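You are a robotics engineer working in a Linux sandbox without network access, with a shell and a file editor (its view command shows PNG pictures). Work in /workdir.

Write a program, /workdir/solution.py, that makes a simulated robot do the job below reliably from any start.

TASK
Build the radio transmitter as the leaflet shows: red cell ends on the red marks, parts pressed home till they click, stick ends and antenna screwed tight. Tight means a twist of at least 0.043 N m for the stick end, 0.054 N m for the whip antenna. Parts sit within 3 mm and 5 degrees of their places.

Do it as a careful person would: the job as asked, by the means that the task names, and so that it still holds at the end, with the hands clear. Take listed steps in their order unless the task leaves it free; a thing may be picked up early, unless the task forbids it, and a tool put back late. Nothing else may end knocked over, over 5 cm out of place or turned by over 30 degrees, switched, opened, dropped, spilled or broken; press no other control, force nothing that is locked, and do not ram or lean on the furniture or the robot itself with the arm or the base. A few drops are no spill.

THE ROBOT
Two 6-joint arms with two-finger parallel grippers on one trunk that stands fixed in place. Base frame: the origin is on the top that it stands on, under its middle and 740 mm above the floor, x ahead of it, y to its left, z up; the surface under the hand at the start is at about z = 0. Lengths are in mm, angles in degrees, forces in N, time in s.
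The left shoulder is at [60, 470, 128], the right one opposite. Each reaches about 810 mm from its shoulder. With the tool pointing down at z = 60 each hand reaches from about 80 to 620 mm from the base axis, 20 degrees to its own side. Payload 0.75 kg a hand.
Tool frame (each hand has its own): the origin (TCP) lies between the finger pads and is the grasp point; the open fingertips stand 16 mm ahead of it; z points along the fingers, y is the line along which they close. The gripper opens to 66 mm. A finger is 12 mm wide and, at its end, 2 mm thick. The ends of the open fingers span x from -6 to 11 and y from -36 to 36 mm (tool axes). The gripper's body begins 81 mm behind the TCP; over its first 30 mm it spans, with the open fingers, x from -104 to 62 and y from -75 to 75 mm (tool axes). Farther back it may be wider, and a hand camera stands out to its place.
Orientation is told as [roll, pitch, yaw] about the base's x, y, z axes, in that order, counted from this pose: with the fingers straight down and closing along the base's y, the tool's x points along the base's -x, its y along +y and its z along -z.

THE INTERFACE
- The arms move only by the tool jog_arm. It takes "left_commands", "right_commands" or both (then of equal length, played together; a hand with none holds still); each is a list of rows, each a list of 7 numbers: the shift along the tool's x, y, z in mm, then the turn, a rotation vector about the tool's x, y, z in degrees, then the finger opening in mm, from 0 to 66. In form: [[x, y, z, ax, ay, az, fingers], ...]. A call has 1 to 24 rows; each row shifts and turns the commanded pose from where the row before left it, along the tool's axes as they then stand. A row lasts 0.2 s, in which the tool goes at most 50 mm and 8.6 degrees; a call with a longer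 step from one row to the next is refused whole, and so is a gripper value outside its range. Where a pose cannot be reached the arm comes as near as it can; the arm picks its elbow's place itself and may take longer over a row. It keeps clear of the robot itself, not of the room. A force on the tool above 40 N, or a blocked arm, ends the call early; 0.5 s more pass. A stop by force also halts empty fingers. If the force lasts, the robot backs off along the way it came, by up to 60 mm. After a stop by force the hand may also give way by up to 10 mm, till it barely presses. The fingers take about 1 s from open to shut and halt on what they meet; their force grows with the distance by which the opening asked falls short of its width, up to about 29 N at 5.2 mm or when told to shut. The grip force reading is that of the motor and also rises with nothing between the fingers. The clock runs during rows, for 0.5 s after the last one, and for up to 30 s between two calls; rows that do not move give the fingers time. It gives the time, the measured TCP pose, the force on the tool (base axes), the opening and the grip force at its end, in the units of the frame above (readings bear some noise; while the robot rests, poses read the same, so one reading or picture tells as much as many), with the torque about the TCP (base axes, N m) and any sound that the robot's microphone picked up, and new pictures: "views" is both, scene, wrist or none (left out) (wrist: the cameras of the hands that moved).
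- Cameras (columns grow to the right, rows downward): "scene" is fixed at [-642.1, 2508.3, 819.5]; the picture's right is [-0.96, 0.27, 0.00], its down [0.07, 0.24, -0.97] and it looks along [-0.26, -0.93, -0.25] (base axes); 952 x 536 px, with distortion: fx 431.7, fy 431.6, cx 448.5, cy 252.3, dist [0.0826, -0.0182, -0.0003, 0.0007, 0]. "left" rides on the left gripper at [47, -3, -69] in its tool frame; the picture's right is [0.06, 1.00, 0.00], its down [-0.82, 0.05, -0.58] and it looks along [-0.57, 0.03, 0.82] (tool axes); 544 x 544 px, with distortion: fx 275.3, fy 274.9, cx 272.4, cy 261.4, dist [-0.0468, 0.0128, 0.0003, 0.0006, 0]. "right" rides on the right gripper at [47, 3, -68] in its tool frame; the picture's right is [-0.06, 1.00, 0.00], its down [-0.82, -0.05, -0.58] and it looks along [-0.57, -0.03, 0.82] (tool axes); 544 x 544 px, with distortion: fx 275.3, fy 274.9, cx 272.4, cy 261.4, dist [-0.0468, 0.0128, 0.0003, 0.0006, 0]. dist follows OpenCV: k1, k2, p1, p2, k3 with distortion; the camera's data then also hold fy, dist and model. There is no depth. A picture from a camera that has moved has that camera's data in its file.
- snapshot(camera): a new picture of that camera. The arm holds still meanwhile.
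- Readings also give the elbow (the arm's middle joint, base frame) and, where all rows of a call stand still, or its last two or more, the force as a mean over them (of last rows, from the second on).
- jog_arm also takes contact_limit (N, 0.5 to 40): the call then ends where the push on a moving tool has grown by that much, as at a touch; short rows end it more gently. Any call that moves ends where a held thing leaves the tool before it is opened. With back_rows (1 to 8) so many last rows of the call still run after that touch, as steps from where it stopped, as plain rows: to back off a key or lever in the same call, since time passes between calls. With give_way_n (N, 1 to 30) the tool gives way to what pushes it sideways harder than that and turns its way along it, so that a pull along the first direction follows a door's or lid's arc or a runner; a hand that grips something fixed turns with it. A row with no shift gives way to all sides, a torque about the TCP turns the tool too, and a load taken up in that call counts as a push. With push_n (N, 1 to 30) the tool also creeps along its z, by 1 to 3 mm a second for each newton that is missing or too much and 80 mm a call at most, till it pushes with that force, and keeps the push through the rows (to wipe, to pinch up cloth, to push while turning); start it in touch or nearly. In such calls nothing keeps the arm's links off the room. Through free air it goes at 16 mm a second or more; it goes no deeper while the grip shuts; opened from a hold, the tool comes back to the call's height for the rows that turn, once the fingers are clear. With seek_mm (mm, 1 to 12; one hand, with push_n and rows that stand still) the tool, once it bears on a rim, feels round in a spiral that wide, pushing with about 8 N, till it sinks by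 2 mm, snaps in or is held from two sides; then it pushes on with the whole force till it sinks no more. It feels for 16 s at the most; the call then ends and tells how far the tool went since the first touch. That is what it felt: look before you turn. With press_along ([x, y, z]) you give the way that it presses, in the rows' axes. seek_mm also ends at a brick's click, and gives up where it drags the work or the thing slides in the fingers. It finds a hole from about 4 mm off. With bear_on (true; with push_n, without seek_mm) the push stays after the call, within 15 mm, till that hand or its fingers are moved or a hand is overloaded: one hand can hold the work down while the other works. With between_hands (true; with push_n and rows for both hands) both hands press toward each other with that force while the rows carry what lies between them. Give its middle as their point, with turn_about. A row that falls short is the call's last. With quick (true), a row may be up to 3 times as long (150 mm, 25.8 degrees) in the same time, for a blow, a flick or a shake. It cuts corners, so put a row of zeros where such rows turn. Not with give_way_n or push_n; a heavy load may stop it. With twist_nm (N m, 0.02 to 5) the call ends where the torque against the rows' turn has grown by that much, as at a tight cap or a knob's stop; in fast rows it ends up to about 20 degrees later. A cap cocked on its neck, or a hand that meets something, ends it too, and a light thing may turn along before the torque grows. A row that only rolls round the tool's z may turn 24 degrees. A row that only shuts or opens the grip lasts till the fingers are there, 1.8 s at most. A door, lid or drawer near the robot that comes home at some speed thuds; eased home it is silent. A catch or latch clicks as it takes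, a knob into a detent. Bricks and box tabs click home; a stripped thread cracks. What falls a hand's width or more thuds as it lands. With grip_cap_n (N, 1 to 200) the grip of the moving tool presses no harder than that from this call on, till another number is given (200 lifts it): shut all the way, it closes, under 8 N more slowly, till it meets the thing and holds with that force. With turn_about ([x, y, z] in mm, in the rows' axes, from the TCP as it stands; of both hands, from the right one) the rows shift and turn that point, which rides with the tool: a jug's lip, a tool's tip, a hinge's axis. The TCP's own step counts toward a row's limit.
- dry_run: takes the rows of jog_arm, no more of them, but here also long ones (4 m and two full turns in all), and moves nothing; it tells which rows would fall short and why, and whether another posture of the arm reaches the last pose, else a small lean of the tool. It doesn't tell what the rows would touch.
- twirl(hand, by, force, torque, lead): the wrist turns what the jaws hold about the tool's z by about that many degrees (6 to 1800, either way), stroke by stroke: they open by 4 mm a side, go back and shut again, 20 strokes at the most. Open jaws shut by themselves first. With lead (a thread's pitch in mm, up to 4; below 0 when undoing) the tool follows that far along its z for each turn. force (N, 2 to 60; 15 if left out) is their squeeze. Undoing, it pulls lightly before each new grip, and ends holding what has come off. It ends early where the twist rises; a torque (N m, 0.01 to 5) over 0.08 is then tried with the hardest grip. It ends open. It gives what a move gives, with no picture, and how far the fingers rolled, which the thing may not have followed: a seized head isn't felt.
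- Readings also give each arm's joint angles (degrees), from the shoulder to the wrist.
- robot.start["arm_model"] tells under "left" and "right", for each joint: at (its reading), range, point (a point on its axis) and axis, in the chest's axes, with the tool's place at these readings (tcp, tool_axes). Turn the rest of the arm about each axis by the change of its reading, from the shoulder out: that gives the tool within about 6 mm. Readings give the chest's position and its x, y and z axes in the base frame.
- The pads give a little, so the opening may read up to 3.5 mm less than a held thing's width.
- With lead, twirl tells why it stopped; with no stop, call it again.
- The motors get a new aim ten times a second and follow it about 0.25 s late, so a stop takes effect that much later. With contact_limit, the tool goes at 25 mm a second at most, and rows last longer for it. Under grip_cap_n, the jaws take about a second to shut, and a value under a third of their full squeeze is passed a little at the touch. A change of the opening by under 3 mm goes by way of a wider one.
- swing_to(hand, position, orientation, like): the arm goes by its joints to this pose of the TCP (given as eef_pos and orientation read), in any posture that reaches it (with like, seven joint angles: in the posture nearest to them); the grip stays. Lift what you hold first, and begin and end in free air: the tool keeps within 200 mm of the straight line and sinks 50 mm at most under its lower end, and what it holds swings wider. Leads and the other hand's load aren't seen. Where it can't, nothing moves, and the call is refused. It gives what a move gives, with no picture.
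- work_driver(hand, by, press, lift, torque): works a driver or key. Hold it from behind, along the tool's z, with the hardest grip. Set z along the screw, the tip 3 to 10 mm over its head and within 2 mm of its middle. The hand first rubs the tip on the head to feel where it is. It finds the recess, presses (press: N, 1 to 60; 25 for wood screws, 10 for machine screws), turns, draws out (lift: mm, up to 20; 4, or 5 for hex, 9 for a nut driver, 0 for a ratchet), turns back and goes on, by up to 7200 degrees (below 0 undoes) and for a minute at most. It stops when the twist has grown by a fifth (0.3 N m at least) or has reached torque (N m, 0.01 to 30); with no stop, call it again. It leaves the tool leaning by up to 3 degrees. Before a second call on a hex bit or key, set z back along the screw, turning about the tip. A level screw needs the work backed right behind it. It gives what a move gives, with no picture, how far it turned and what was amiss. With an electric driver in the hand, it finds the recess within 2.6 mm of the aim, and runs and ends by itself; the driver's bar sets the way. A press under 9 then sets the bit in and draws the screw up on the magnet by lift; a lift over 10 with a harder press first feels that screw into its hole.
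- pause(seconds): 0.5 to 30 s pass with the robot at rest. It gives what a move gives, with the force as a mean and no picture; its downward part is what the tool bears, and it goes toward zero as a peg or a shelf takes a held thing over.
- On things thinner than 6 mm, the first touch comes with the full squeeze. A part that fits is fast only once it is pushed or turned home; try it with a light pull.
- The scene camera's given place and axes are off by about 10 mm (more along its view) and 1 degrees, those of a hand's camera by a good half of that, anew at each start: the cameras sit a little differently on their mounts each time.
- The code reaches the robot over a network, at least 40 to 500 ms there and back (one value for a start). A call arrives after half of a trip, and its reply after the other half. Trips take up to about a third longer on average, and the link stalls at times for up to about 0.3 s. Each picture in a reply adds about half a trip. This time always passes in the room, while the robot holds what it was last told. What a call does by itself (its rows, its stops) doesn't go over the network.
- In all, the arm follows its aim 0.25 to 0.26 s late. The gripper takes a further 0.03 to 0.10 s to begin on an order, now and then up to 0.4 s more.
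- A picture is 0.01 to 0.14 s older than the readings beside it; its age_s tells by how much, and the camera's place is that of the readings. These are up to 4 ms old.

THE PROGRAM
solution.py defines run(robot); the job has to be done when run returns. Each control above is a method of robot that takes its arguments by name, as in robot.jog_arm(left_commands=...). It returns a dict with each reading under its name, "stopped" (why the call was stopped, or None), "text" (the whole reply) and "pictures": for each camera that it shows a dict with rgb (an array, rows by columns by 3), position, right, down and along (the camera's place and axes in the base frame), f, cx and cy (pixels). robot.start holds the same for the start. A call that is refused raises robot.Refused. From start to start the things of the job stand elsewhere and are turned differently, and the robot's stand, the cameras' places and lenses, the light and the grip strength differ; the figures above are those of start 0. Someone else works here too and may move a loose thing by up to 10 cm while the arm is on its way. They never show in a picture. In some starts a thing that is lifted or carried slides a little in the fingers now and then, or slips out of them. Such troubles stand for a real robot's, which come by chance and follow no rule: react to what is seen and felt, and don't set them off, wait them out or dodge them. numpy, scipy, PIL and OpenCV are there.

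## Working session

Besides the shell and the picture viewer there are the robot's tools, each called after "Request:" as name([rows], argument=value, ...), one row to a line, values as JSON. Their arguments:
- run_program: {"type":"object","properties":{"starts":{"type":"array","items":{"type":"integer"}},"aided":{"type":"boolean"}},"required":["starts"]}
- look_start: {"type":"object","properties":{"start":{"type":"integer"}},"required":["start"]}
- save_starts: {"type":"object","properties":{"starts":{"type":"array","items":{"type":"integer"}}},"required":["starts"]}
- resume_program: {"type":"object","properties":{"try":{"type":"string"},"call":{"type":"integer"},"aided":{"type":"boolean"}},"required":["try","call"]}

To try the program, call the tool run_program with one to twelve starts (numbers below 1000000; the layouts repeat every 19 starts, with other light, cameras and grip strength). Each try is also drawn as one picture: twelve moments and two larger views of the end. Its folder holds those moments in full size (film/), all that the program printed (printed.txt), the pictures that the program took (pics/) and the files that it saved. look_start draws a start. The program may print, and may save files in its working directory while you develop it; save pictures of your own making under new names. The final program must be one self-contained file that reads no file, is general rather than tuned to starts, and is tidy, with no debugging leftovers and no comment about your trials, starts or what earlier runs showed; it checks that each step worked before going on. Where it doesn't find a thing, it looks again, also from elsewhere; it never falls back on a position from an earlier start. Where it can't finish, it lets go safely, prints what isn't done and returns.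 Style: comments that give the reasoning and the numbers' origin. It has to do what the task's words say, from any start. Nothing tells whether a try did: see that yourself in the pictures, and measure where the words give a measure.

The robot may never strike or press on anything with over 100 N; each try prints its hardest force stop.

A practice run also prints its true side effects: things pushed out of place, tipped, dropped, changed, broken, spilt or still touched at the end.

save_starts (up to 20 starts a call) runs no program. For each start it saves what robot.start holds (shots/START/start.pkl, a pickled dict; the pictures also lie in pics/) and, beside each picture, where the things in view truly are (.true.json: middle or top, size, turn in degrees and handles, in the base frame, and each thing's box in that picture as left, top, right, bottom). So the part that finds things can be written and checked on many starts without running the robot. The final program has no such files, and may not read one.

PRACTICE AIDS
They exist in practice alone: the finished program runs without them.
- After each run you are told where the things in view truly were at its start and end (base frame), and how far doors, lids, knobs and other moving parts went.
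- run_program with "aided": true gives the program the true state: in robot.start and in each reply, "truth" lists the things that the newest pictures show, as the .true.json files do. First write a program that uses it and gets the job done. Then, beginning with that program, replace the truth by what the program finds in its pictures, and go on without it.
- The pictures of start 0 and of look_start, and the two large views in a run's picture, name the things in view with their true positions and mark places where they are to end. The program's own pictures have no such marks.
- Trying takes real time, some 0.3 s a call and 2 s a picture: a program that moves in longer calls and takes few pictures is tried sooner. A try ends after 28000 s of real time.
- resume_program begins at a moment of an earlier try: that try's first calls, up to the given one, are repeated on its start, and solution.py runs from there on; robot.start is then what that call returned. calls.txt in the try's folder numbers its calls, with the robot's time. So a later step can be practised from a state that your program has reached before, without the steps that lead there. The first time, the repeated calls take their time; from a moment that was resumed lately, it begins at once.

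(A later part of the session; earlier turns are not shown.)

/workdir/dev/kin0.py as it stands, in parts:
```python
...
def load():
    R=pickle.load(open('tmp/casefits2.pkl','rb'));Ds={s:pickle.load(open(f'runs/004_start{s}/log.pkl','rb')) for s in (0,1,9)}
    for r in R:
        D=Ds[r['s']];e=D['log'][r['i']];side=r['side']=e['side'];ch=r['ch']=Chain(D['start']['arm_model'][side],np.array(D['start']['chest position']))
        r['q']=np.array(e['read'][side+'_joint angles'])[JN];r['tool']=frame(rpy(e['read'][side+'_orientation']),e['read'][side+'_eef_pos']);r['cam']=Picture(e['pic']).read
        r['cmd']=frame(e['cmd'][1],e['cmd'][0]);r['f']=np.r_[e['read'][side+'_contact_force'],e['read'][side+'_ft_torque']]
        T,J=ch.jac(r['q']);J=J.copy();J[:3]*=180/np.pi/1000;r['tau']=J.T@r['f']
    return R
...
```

```bash
cd /workdir; cat dev/case0.py dev/case2.py dev/parts0.py dev/fing0.py dev/mont.py; cat shots/0/*.true.json | head -c 2500; ls shots/0 shots/0/pics start0/pics
```

```text
import sys;sys.path.insert(0,'/workdir/dev')
from vis0 import *
import pickle
P0=dict(zd=24,zl=14.5,gx=57,gy=10,gw=20.6,sy=6,sw=22.7,sh=17.6,bx=79,by=53.7,bw=8.3,bh=7.3,dx=95,dy0=-21.6,dy1=68,cy=-48.3,p1=-26,p2=56,pw=7,ph=9,zg=14,zs=14,gbw=9,gbh=1.5,ly=-68,lx=95)
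def edges(p):
    E=[]
    def rect(cx,cy,w,h,z,sign,inward=True):
        for a,b,s in [((-w,-h),(w,-h),(0,1)),((w,-h),(w,h),(-1,0)),((w,h),(-w,h),(0,-1)),((-w,h),(-w,-h),(1,0))]:
            E.append([cx+a[0],cy+a[1],z,cx+b[0],cy+b[1],z,s[0],s[1],0,sign])
    for cx,cy,w,h in [(-p['gx'],p['gy'],p['gw'],p['gw']),(p['gx'],p['gy'],p['gw'],p['gw']),(0,p['sy'],p['sw'],p['sh']),(-p['bx'],p['by'],p['bw'],p['bh']),(p['bx'],p['by'],p['bw'],p['bh'])]: rect(cx,cy,w,h,p['zd'],-1)
    rect(0,(p['dy0']+p['dy1'])/2,p['dx'],(p['dy1']-p['dy0'])/2,p['zd'],1)
    for k in('p1','p2'): rect(p[k],p['cy'],p['pw'],p['ph'],p['zl'],0)
    for cx,cy,z in [(-p['gx'],p['gy'],p['zg']),(p['gx'],p['gy'],p['zg']),(0,p['sy'],p['zs'])]: rect(cx,cy,p['gbw'],p['gbh'],z,1)
    return np.array(E,float)
def samples(E,n):
    idx=np.repeat(np.arange(len(E)),n);f=np.concatenate([(np.arange(k)+1)/(k+1) for k in n])
    return idx,f
def points(E,idx,f): return E[idx,:3]+(E[idx,3:6]-E[idx,:3])*f[:,None]
def fingermask(pic):
    dark=(cv2.GaussianBlur(pic.rgb.max(-1).astype(np.float32),(0,0),1.5)<48).astype(np.uint8)
    dark=cv2.morphologyEx(dark,cv2.MORPH_OPEN,np.ones((9,9)))
    n,l=cv2.connectedComponents(dark);keep=np.unique(np.r_[l[300:,2],l[300:,-3],l[-3]]);m=np.isin(l,keep[keep>0]).astype(np.uint8)
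    m[:170]=0
    pic.free=1-cv2.dilate(m,np.ones((9,9)))
def measure(pic,T,p,reach):
    E=edges(p);L=np.linalg.norm(pic.project(apply(T,E[:,:3]))-pic.project(apply(T,E[:,3:6])),axis=1)
    idx,f=samples(E,np.clip((L/5).astype(int),1,40));P=points(E,idx,f);t=E[idx,3:6]-E[idx,:3];t/=np.linalg.norm(t,axis=1)[:,None]
    uv=pic.project(apply(T,P));tt=pic.project(apply(T,P+.2*t))-uv;n=np.c_[-tt[:,1],tt[:,0]];n/=np.linalg.norm(n,axis=1)[:,None]+1e-9
    sd=pic.project(apply(T,P+.2*E[idx,6:9]))-uv;n*=np.sign((n*sd).sum(1))[:,None]
    ok=pic.sees(uv)&(apply(T,P)[:,2]>20)
    idx,f,P,uv,n=idx[ok],f[ok],P[ok],uv[ok],n[ok]
    if len(idx)<10: return None
    off,st=find_edges(pic,uv,n,E[idx,9],reach)
    return idx,f,P,uv+n*off[:,None],n,st,off
def fit(pic,T,p,reaches=(14,10,7,4,2.5,2)):
    for R in reaches:
        m=measure(pic,T,p,R)
        if m is None: return T,0,0
        idx,f,P,q,n,st,off=m
        for it in range(3):
            uv=pic.project(apply(T,P));r=((q-uv)*n).sum(1)
            J=np.stack([((pic.project(apply(T@step(np.eye(6)[k]*.01),P))-uv)*n).sum(1)/.01 for k in range(6)],1)
            w=np.clip(st/.2,0,1)/(1+(r/(R/4))**2)**2
            T=T@step(np.linalg.solve(J.T@(J*w[:,None])+np.eye(6)*.01,J.T@(w*r)))
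    good=(np.abs(r)<1)&(st>.08)
    return T,good.mean(),good.sum()
def draw(pic,T,E,scale=2):
    im=cv2.resize(pic.rgb[...,::-1],None,fx=scale,fy=scale,interpolation=cv2.INTER_CUBIC)
    for e in E:
        P=apply(T,np.linspace(e[:3],e[3:6],12));
        if P[:,2].min()<10: continue
        uv=(pic.project(P)+.5)*scale-.5
        cv2.polylines(im,[(uv*16).astype(np.int32)],False,(255,0,255),1,cv2.LINE_AA,4)
    return im
def coarse(pic,T,p):
    # search camera rotation
    E=edges(p)[:24];idx,f=samples(E,np.full(len(E),6));P=points(E,idx,f);side=E[idx,6:9]*E[idx,9:10]
    lum=cv2.GaussianBlur(np.log(pic.rgb.min(-1).astype(np.float32)+15),(0,0),2)
    best=[]
    for rz in (-6,-3,0,3,6):
      for dz in (-16,-8,0,8,16):
        T1=frame(turn([0,0,rz]),(0,0,dz))@T
        a=pic.project(apply(T1,P+3*side));b=pic.project(apply(T1,P-3*side))
        sh=np.stack(np.meshgrid(np.arange(-72,73,4),np.arange(-72,73,4)),-1).reshape(-1,1,2)
        d=np.clip(pic.sample(a+sh,lum)-pic.sample(b+sh,lum),-.6,.6)*(pic.sees(a+sh)&pic.sees(b+sh))
        s=d.sum(1);k=s.argmax();best.append((s[k],T1,sh[k,0],(a+b)/2))
    best.sort(key=lambda t:-t[0]);out=[]
    for s,T1,sh,uv in best[:4]:
        ok=pic.sees(uv+sh)
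        if ok.sum()<8: continue
        K=np.array([[pic.f[0],0,pic.c[0]],[0,pic.f[1],pic.c[1]],[0,0,1]])
        _,rv,tv=cv2.solvePnP(P[ok],(uv+sh)[ok],K,pic.dist,cv2.Rodrigues(T1[:3,:3])[0],T1[:3,3:].copy(),True)
        out.append(fit(pic,frame(cv2.Rodrigues(rv)[0],tv[:,0]),p))
    return max(out,key=lambda t:t[2]) if out else (T,0,0)
if __name__=='__main__':
    res=[]
    for s in (0,1,9):
        D=pickle.load(open(f'runs/004_start{s}/log.pkl','rb'));c=[t for t in D['start']['truth'] if 'case' in t['name']][0]
        Tc=flat(*c['centre'][:2],0,c['yaw']);o=''
        for i,e in enumerate(D['log']):
            if e['tag']!='case': continue
            pic=Picture(e['pic']);fingermask(pic)
            T,q,n=coarse(pic,inv(pic.read)@Tc,P0);res.append(dict(s=s,i=i,T=T,q=q,n=n,Tc=Tc));o+=' %d:%.2f/%d'%(i,q,n)
        print(o)
    pickle.dump(res,open('tmp/casefits.pkl','wb'))
from case0 import *
from mont import mont
R=pickle.load(open('tmp/casefits2.pkl','rb'));logs={s:pickle.load(open(f'runs/004_start{s}/log.pkl','rb'))['log'] for s in (0,1,9)}
V=[]
for r in R:
    pic=Picture(logs[r['s']][r['i']]['pic']);fingermask(pic)
    T=r['T']@step([0,0,24,0,0,0]);T[:3,3]*=.989;T=T@step([0,-5.8,-30,0,0,0]);V.append((pic,T))
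def crop(pic,T,c,half,n=300):
    # virtual camera looking at c, upright
    eye=inv(T)[:3,3];z=np.array(c)-eye;d=np.linalg.norm(z);z/=d;x=np.cross(z,[0,0,1.]);x/=np.linalg.norm(x);y=np.cross(z,x)
    g=np.linspace(-half,half,n);P=np.array(c)+g[None,:,None]*x+g[:,None,None]*y
    uv=pic.project(apply(T,P)).astype(np.float32);im=cv2.remap(pic.rgb[...,::-1].copy(),uv[...,0],uv[...,1],cv2.INTER_CUBIC)
    def pr(Q):
        Q=np.asarray(Q,float)-eye;Q=Q/(Q@z)[...,None]*d
        return (np.stack([Q@x,Q@y],-1)/half+1)*(n-1)/2
    return im,pr,pic.sees(uv).mean(),d,z
def best(c,half,k=6,V=V,n=300,maxel=.85):
    L=[]
    for pic,T in V:
        im,pr,vis,d,z=crop(pic,T,c,half,20)
        if vis>.97 and -z[2]<maxel and apply(T,c)[2]>0:L.append((d,z,pic,T))
    L.sort(key=lambda t:t[0]);out=[]
    for d,z,pic,T in L:
        if all(z@o[0]<.93 for o in out): out.append((z,pic,T))
    return [crop(pic,T,c,half,n)[:2] for z,pic,T in out[:k]]
def gam(im,g=.6): return (255*(im/255.)**g).astype(np.uint8)
def wire(im,pr,boxes=(),cyls=()):
    im=im.copy()
    def ln(P): cv2.polylines(im,[(pr(P)*16).astype(np.int32)],False,(255,0,255),1,cv2.LINE_AA,4)
    for x0,x1,y0,y1,z0,z1 in boxes:
        for z in(z0,z1): ln([(x0,y0,z),(x1,y0,z),(x1,y1,z),(x0,y1,z),(x0,y0,z)])
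    for x,y,r,z in cyls:
        a=np.linspace(0,2*np.pi,30);ln(np.c_[x+r*np.cos(a),y+r*np.sin(a),z+0*a])
    return im
if __name__=='__main__':
    xs=np.arange(-100,100,.125);ys=np.arange(80,-72,-.125)
    X,Y=np.meshgrid(xs,ys);Z=np.where(Y>-16,30,20.4);st=[]
    for pic,T in sorted(V,key=lambda v:np.linalg.norm(inv(v[1])[:3,3]-[0,0,30]))[:36]:
        uv=pic.project(apply(T,np.stack([X,Y,Z],-1)));im=pic.sample(uv).astype(np.float16);im[~pic.sees(uv)]=np.nan;st.append(im[::1,::1].mean(-1))
    im=np.nan_to_num(np.nanmedian(np.array(st),0)).astype(np.uint8);im=cv2.cvtColor(gam(im),cv2.COLOR_GRAY2BGR)
    for x in range(-100,100,10): cv2.line(im,((x+100)*8,0),((x+100)*8,1216),(0,200,255),1);cv2.putText(im,str(x),((x+100)*8+2,14),0,.5,(0,0,255),1)
    for y in range(-70,80,10): cv2.line(im,(0,(80-y)*8),(1600,(80-y)*8),(0,200,255),1);cv2.putText(im,str(y),(2,(80-y)*8-2),0,.5,(0,0,255),1)
    cv2.imwrite('tmp/a.png',im)
from case2 import *
Ds={s:pickle.load(open(f'runs/004_start{s}/log.pkl','rb'))['start']['truth'] for s in (0,1,9)}
def views(name):
    out=[]
    for r,(pic,T) in zip(R,V):
        for t in Ds[r['s']]:
            if t['name']==name and not (r['s']==1 and t['centre'][0]==389):
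                out.append((pic,T@step([0,5.4,0,0,0,0])@inv(r['Tc'])@flat(*t['centre'][:2],0,t['yaw'])))
    return out
if __name__=='__main__':
    ims=[]
    for name,c,h in(('screen module',11,32),('button module',13,18),('stick gimbal',20,35),('gimbal bezel',8,40),('trim wheel',8,14),('stick end',8,14),('whip antenna',45,50),('round cell',8,38)):
        o=best((0,0,c),h,3,views(name),maxel=.9)
        ims+=[gam(im,.7) for im,pr in o]+[np.zeros((300,300,3),np.uint8)]*(3-len(o))
    mont(ims,6,'tmp/a.png')
from kin0 import *
from mont import mont
P0=dict(ax=6,ay=2,ux=20,uy=20,bx=-6,by=0,lx=-14,ly=0,tz=16,ty=0)
def edges(p,w):
    E=[]
    for s in(1,-1):
        y=lambda v:s*(w/2+v)
        A=np.array([p['ax'],y(p['ay']),16]);U=np.array([p['ux'],y(p['uy']),-25]);B=np.array([p['bx'],y(p['by']),16]);L=np.array([p['lx'],y(p['ly']),-25])
        E.append([*(A+(U-A)*.06),*(A+(U-A)*.7),-1,0,-1,-1]);E.append([*(B+(L-B)*.03),*(B+(L-B)*1.2),0,s,0,-1])
        E.append([5,y(p['ty']),p['tz'],-5,y(p['ty']),p['tz'],0,s,0,-1])
    return np.array(E,float)
import case0
from case0 import measure,points,draw
def run():
    G=[]
    for s in (0,1,9):
        D=pickle.load(open(f'runs/004_start{s}/log.pkl','rb'))['log']
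        for side in('left','right'):
            es=[e for e in D if e['side']==side];es=es[:3]+es[4:7]
            e=es[0];N=inv(Picture(e['pic']).read)@frame(rpy(e['read'][side+'_orientation']),e['read'][side+'_eef_pos'])
            G.append(dict(N=N,pics=[(Picture(e['pic']),e['read'][side+'_width']) for e in es]))
    for g in G: print(gap(np.eye(4),inv(g['N'])))
    cts=[(6.55,-1.41,16.95),(-5.64,.83,-9.91),(-2.39,2.36,8.24),(-3.73,-1.14,1.83),(-1.83,5.52,2.9),(.66,4.36,-5.02)]
    for g,c in zip(G,cts): g['T']=inv(step([*c,0,0,0]))@g['N'];g['T0']=g['T'].copy()
    p=dict(P0);keys=['ay','ax','ux','uy','lx','ly','by','ty']
    for R in (30,25,20,15,10,6,4,3,2,2,2):
        n=len(keys);H=np.zeros((n+36,)*2);b=np.zeros(n+36);rs=[]
        for gi,g in enumerate(G):
            T=g['T']
            for pic,w in g['pics']:
                case0.edges=lambda p:edges(p,w);E=edges(p,w)
                idx,f,P,q,nn,st,off=measure(pic,T,p,R)
                uv=pic.project(apply(T,P));res=((q-uv)*nn).sum(1);wt=np.clip(st/.3,0,1)/(1+(res/(R/3))**2)**2
                J=np.zeros((len(P),n+36))
                for k in range(6):J[:,n+6*gi+k]=((pic.project(apply(T@step(np.eye(6)[k]*.01),P))-uv)*nn).sum(1)/.01
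                for k,key in enumerate(keys):J[:,k]=((pic.project(apply(T,points(edges({**p,key:p[key]+.01},w),idx,f)))-uv)*nn).sum(1)/.01
                H+=J.T@(J*wt[:,None]);b+=J.T@(wt*res);rs+=list(res[st>.2])
            pr=np.array([1,1,1,4,4,4.])*(1 if R>5 else 1);H[n+6*gi:n+6*gi+6,n+6*gi:n+6*gi+6]+=np.diag(pr);b[n+6*gi:n+6*gi+6]-=pr*gap(g['T0'],T)
        d=np.linalg.solve(H+np.eye(n+36)*.01,b)
        for k,v in zip(keys,d):p[k]+=v
        for gi,g in enumerate(G):g['T']=g['T']@step(d[n+6*gi:][:6])
        print(R,np.median(np.abs(rs)))
    print({k:round(float(v),2) for k,v in p.items()})
    for g in G:print(gap(g['T0'],g['T']),gap(inv(g['N']),inv(g['T'])))
    mont([draw(G[a]['pics'][k][0],G[a]['T'],edges(p,G[a]['pics'][k][1]),1.5)[200:] for a,k in((0,0),(4,2),(1,1),(3,0))],2,'tmp/a.png')
    pickle.dump((p,[g['T'] for g in G]),open('tmp/fing.pkl','wb'))
if __name__=='__main__': run()
import sys,cv2,numpy as np
def mont(ims,cols,out,scale=1):
    h=max(i.shape[0] for i in ims);w=max(i.shape[1] for i in ims)
    rows=(len(ims)+cols-1)//cols
    M=np.zeros((rows*h,cols*w,3),np.uint8)
    for k,i in enumerate(ims):
        M[k//cols*h:k//cols*h+i.shape[0],k%cols*w:k%cols*w+i.shape[1]]=i
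    if scale!=1: M=cv2.resize(M,None,fx=scale,fy=scale,interpolation=cv2.INTER_CUBIC if scale>1 else cv2.INTER_AREA)
    cv2.imwrite(out,M)
if __name__=='__main__':
    mont([cv2.imread(f) for f in sys.argv[4:]],int(sys.argv[2]),sys.argv[1],float(sys.argv[3]))
shots/0:
pics
start.pkl

shots/0/pics:
000_left.json
000_left.png
000_left.true.json
000_right.json
000_right.png
000_right.true.json
000_scene.json
000_scene.png
000_scene.true.json

start0/pics:
000_left.json
000_left.png
000_right.json
000_right.png
000_scene.json
000_scene.pngcat: 'shots/0/*.true.json': No such file or directory
```

View /workdir/start0/pics/000_left.png

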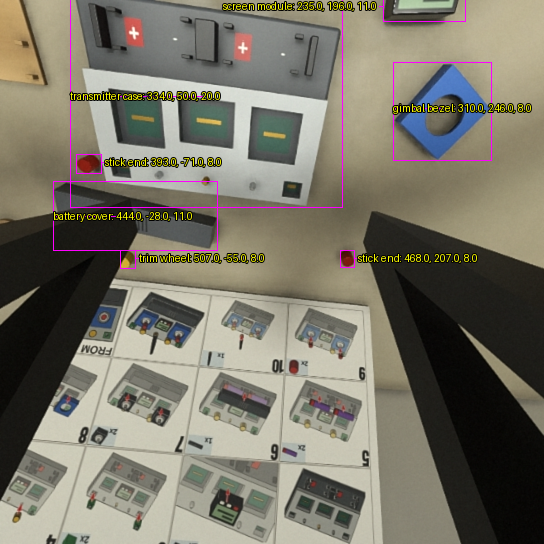

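View /workdir/start0/pics/000_right.png

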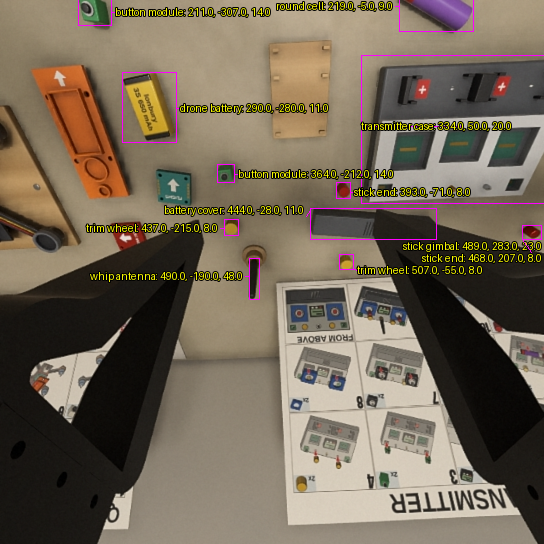

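```bash
cd /workdir; cat > dev/lay.py <<'E'
import json,glob,numpy as np
def things(s):
    D={}
    for f in glob.glob(f'/workdir/shots/{s}/pics/*.true.json'):
        j=json.load(open(f)); j=j if isinstance(j,list) else j.get('things',j)
        for t in j: D[(t['name'],tuple(t['centre']))]=t
    return list(D.values())
SITES={'screen':[(0,12)],'button':[(-78,59),(78,59)],'wheel':[(-42,59),(42,59)],'cell':[(-40,-42),(40,-42)],'cover':[(0,-42)],'gimbal':[(-56,16),(56,16)],'antenna':[(0,59)]}
if __name__=='__main__':
  for s in range(19):
    T=things(s);c=[t for t in T if 'case' in t['name']][0];a=np.radians(c['yaw']);R=np.array([[np.cos(a),-np.sin(a)],[np.sin(a),np.cos(a)]])
    d=lambda p:'%d/%d'%(np.hypot(p[0]-60,p[1]-470),np.hypot(p[0]-60,p[1]+470))
    print(s,'case',c['centre'][:2],c['yaw'],' '.join(k[:3]+':'+','.join(d(R@(np.array(p)-[0,5.5])+c['centre'][:2]) for p in v) for k,v in SITES.items()))
    print('    ',' '.join(n[0][:3]+':'+','.join(d(t['centre']) for t in T if t['name']==n[1]) for n in [('screen','screen module'),('button','button module'),('wheel','trim wheel'),('cell','round cell'),('cover','battery cover'),('gimbal','stick gimbal'),('bezel','gimbal bezel'),('end','stick end'),('antenna','whip antenna')]))
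E
python dev/lay.py
```

```text
0 case [334.0, 50.0] -90.0 scr:505/590 but:473/681,596/550 whe:500/650,566/579 cel:442/604,512/530 cov:477/567 gim:461/642,554/544 ant:532/614
     scr:325/688 but:791/222,746/398 whe:689/609,781/455 cel:501/442,500/491 cov:628/585 gim:467/866 bez:335/758,379/563 end:485/790,635/519 ant:787/513
1 case [314.0, 13.0] -95.0 scr:526/548 but:496/638,617/500 whe:522/606,587/531 cel:463/567,532/491 cov:497/529 gim:483/601,575/499 ant:554/568
     scr:331/620 but:669/513,802/462 whe:358/694,891/556 cel:634/349,728/386 cov:606/632 gim:443/722,289/822 bez:487/467,201/781 end:397/656 ant:787/513
2 case [334.0, 50.0] -90.0 scr:505/590 but:473/681,596/550 whe:500/650,566/579 cel:442/604,512/530 cov:477/567 gim:461/642,554/544 ant:532/614
     scr:442/899 but:724/524,682/452 whe:712/358 cel:611/394 cov:586/669 gim:340/804,434/784 bez:315/927 end:644/557,674/511 ant:787/513
3 case [353.0, 31.0] -90.0 scr:531/583 but:500/674,622/546 whe:526/644,592/575 cel:468/594,538/522 cov:502/557 gim:488/634,580/538 ant:559/609
     scr:325/648 but:703/557,660/567 whe:604/388,550/418 cel:694/492,730/425 cov:590/675 gim:415/573,367/692 bez:437/799,218/750 end:807/452,516/491 ant:787/513
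4 case [344.0, 76.0] -91.0 scr:489/618 but:463/709,580/575 whe:488/677,551/605 cel:425/632,493/559 cov:458/595 gim:449/670,537/571 ant:519/641
     scr:560/702 but:318/649,686/559 whe:651/616,515/444 cel:716/264,718/369 cov:344/871 gim:402/596,371/740 bez:439/792,218/733 end:744/528,480/489 ant:787/513
5 case [324.0, 51.0] -100.0 scr:499/585 but:482/674,589/530 whe:504/640,562/562 cel:433/611,496/533 cov:464/572 gim:463/640,544/534 ant:532/601
     scr:488/796 but:683/587,516/468 whe:761/434,880/635 cel:698/313,517/434 cov:558/666 gim:404/753,398/564 bez:195/811,279/707 end:563/418,681/522 ant:787/513
6 case [351.0, 53.0] -89.0 scr:512/601 but:481/692,603/564 whe:508/662,573/592 cel:449/612,518/540 cov:483/576 gim:469/652,561/556 ant:540/627
     scr:242/804 but:656/469,422/546 whe:459/504,653/580 cel:672/372 cov:518/760 gim:376/714,321/808 bez:315/650,209/937 end:644/644 ant:746/542
7 case [271.0, 158.0] -94.0 scr:380/664 but:359/752,471/604 whe:382/717,443/638 cel:316/691,383/612 cov:349/652 gim:341/719,428/611 ant:411/677
     scr:416/819 but:533/570,603/680 whe:693/521,593/381 cel:659/487,370/570 cov:517/720 gim:147/879,233/981 bez:253/709,377/998 end:471/660,822/610 ant:706/573
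8 case [324.0, 63.0] -89.0 scr:488/597 but:455/688,579/556 whe:482/657,549/585 cel:426/611,497/537 cov:461/574 gim:444/649,538/550 ant:515/621
     scr:301/757 but:722/580 whe:380/589,693/357 cel:895/550,692/543 cov:533/725 gim:533/421,336/611 bez:287/857,396/842 end:676/504,770/434 ant:787/513
9 case [334.0, 0.0] -90.0 scr:547/547 but:510/638,638/510 whe:538/607,607/538 cel:486/558,558/486 cov:521/521 gim:502/598,598/502 ant:572/572
     scr:481/852 but:784/289,508/487 whe:708/424,930/545 cel:802/395,621/345 cov:673/580 gim:386/655,458/493 bez:418/748,249/844 end:733/214,757/374 ant:830/487
10 case [349.0, 23.0] -91.0 scr:535/574 but:505/665,626/536 whe:531/634,597/565 cel:472/586,542/513 cov:507/549 gim:493/625,585/529 ant:563/599
     scr:501/887 but:749/578,485/459 whe:487/732,520/475 cel:537/430,748/276 cov:640/631 gim:754/495,342/721 bez:296/668,393/771 end:690/521,851/532 ant:830/487
11 case [415.0, 52.0] -128.0 scr:554/630 but:591/708,620/552 whe:594/672,610/588 cel:494/675,512/596 cov:501/636 gim:550/686,572/574 ant:600/630
     scr:381/648 but:692/477,722/259 whe:372/730,710/419 cel:599/397,711/334 cov:519/463 gim:376/823,434/528 bez:320/935 end:775/452,727/493 ant:787/513
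12 case [323.0, 109.0] -91.0 scr:450/638 but:426/728,541/591 whe:450/696,512/622 cel:386/656,454/581 cov:419/618 gim:410/691,498/589 ant:480/659
     scr: but:662/432 whe:441/843,819/582 cel:603/549 cov:589/665 gim:383/894 bez:283/836,217/935 end:354/760,566/635 ant:746/542
13 case [334.0, 0.0] -90.0 scr:547/547 but:510/638,638/510 whe:538/607,607/538 cel:486/558,558/486 cov:521/521 gim:502/598,598/502 ant:572/572
     scr:486/760 but:574/665,811/433 whe:962/492,779/250 cel:676/443,594/354 cov:730/533 gim:382/597,452/516 bez:425/696,350/761 end:550/646 ant:830/487
14 case [377.0, 77.0] -82.0 scr:508/636 but:473/726,599/610 whe:500/698,568/635 cel:446/637,518/571 cov:482/604 gim:463/683,558/596 ant:534/666
     scr:468/828 but:704/525,638/630 whe:407/758,820/511 cel:565/414,696/431 cov:441/551 gim:304/905,305/689 bez:215/853,220/755 end:615/661,846/643 ant:746/542
15 case [199.0, 58.0] -158.0 scr:441/540 but:490/557,498/457 whe:487/532,492/477 cel:386/607,392/563 cov:387/584 gim:445/573,451/505 ant:488/504
     scr:207/760 but:622/541,581/587 whe:721/464,725/549 cel:697/328,855/527 cov:578/684 gim:297/699,397/738 bez:343/720,416/845 end:682/445,649/311 ant:787/513
16 case [237.0, 7.0] 13.0 scr:489/514 but:437/519,461/597 whe:438/534,451/576 cel:539/447,549/494 cov:542/469 gim:480/489,496/549 ant:442/554
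     scr:415/931 but:735/493 whe:739/360,703/330 cel:403/693,640/328 cov:584/554 gim:294/716,681/551 bez:411/805,180/834 end:512/737,810/451 ant:787/513
17 case [352.0, -13.0] -96.0 scr:568/545 but:542/636,658/503 whe:567/604,630/532 cel:504/560,570/485 cov:537/522 gim:527/597,615/498 ant:598/568
     scr:428/881 but:736/450,625/675 whe:421/576,769/395 cel:455/515,602/362 cov:605/634 gim:362/724,416/800 bez:324/619,496/758 end:791/521,705/434 ant:830/487
18 case [288.0, 20.0] 179.0 scr:510/534 but:589/531,523/462 whe:571/512,535/474 cel:484/600,443/570 cov:463/584 gim:541/556,490/510 ant:552/492
     scr:459/791 but:720/504,675/495 whe:575/606,646/316 cel:627/401 cov:572/682 gim:374/696,388/836 bez:331/897,286/664 end:671/545,821/470 ant:787/513
```

```bash
cd /workdir; python - <<'E'
import pickle,numpy as np
np.set_printoptions(precision=3,suppress=True,linewidth=170)
S=pickle.load(open('shots/0/start.pkl','rb'))
for k,v in S['arm_model']['left'].items(): print(k,v)
print({k:v for k,v in S['pictures']['left'].items() if k!='rgb'})
D=pickle.load(open('runs/004_start0/log.pkl','rb'))
e=D['log'][6];print(e['read']);print({k:v for k,v in e['pic'].items() if k!='rgb'})
print(D['start']['truth'][:3])
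E
ls runs/004_start0 runs/004_start0/pics | head -30; du -sh runs; df -h . | tail -1
```

```text
at [52.66, 21.16, 0.0, 62.88, -0.02, 96.85, 52.6]
range [[-175.0, 175.0], [-104.0, 70.0], [0.0, 0.0], [2.0, 178.0], [-175.0, 175.0], [-105.0, 126.0], [-175.0, 175.0]]
point [[60.0, 470.0, -48.0], [60.0, 470.0, 0.0], [60.0, 470.0, 0.0], [159.4, 339.8, 258.3], [280.0, 181.6, 279.1], [340.4, 102.5, 289.5], [339.4, 103.9, 184.7]]
axis [[0.0, 0.0, -1.0], [0.795, 0.6066, 0.0], [0.0, 0.0, 0.0], [0.795, 0.6066, 0.0], [-0.6033, 0.7907, -0.1038], [0.795, 0.6066, 0.0004], [0.0091, -0.0126, 0.9999]]
slides [False, False, False, False, False, False, False]
tcp [338.6, 105.1, 89.7]
tool_axes [[-1.0, 0.0001, 0.0083], [0.0002, 0.9999, 0.0126], [-0.0083, 0.0126, -0.9999]]
{'position': array([291.8, 101.6, 286.5]), 'right': array([-0.059,  0.998,  0.013]), 'down': array([0.822, 0.041, 0.569]), 'along': array([ 0.567,  0.044, -0.822]), 'f': 275.3, 'cx': 272.4, 'cy': 261.4, 'fy': 274.9, 'dist': array([-0.047,  0.013,  0.   ,  0.001,  0.   ]), 'model': 'radial', 'age_s': 0.028}
{'stopped': None, 'text': "clock: 30.3\nleft_eef_pos: [365.3, 62.1, 92.4]\nleft_orientation: [7.4, 4.8, -151.6]\nleft_contact_force: [0.7, -1.8, 0.7]\nleft_ft_torque: [0.04, 0.03, 0.0]\nleft_width: 65.9\nleft_gripper_force: 0.1\nleft_joint angles: [54.7, 27.6, 0.0, 77.2, -4.2, 67.3, -95.9]\nleft_elbow: [171.0, 314.0, 365.9]\nright_eef_pos: [251.0, -328.6, 248.6]\nright_orientation: [0.1, 0.2, -0.3]\nright_contact_force: [1.7, 0.8, -0.6]\nright_ft_torque: [0.01, 0.01, 0.0]\nright_width: 65.9\nright_gripper_force: 0.0\nright_joint angles: [36.3, -22.7, 0.0, 108.8, 0.3, 94.1, 36.5]\nright_elbow: [11.0, -505.9, 428.0]\nleft joints allow a turn about the tool's z of: [80.0, -270.0]\nchest position: [0.1, 0.1, 127.9]\nchest axes: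 [[1.0, 0.0, 0.0], [0.0, 1.0, 0.0], [0.0, 0.0, 1.0]]", 'clock': 30.3, 'left_eef_pos': [365.3, 62.1, 92.4], 'left_orientation': [7.4, 4.8, -151.6], 'left_contact_force': [0.7, -1.8, 0.7], 'left_ft_torque': [0.04, 0.03, 0.0], 'left_width': 65.9, 'left_gripper_force': 0.1, 'left_joint angles': [54.7, 27.6, 0.0, 77.2, -4.2, 67.3, -95.9], 'left_elbow': [171.0, 314.0, 365.9], 'right_eef_pos': [251.0, -328.6, 248.6], 'right_orientation': [0.1, 0.2, -0.3], 'right_contact_force': [1.7, 0.8, -0.6], 'right_ft_torque': [0.01, 0.01, 0.0], 'right_width': 65.9, 'right_gripper_force': 0.0, 'right_joint angles': [36.3, -22.7, 0.0, 108.8, 0.3, 94.1, 36.5], 'right_elbow': [11.0, -505.9, 428.0], "left joints allow a turn about the tool's z of": [80.0, -270.0], 'chest position': [0.1, 0.1, 127.9], 'chest axes': [[1.0, 0.0, 0.0], [0.0, 1.0, 0.0], [0.0, 0.0, 1.0]]}
{'position': array([395.5,  92.2, 164. ]), 'right': array([ 0.512, -0.848,  0.133]), 'down': array([-0.771, -0.387,  0.505]), 'along': array([-0.378, -0.361, -0.853]), 'f': 275.3, 'cx': 272.4, 'cy': 261.4, 'fy': 274.9, 'dist': array([-0.047,  0.013,  0.   ,  0.001,  0.   ]), 'model': 'radial', 'age_s': 0.028}
[{'name': 'transmitter case', 'centre': [334.0, 50.0, 20.0], 'size': [190.0, 136.0, 40.0], 'yaw': -90.0, 'tilt': 0, 'foot_top_z': [0.0, 40.0]}, {'name': 'stick gimbal', 'centre': [489.0, 283.0, 23.0], 'size': [40.0, 40.0, 46.0], 'yaw': -86.0, 'tilt': 0, 'foot_top_z': [0.0, 46.0]}, {'name': 'screen module', 'centre': [235.0, 196.0, 11.0], 'size': [44.0, 34.0, 21.0], 'yaw': -81.0, 'tilt': 0, 'foot_top_z': [0.0, 21.0]}]
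runs/004_start0:
calls.txt
film
film.png
log.pkl
pics
printed.txt
solution.py

runs/004_start0/pics:
000_left.json
000_left.png
000_right.json
000_right.png
000_scene.json
000_scene.png
006_left.json
006_left.png
008_left.json
008_left.png
010_left.json
010_left.png
013_left.json
013_left.png
020_left.json
020_left.png
025_left.json
025_left.png
029_left.json
029_left.png
286M	runs
/dev/vda        252G  1.8G   80G   3% /
```

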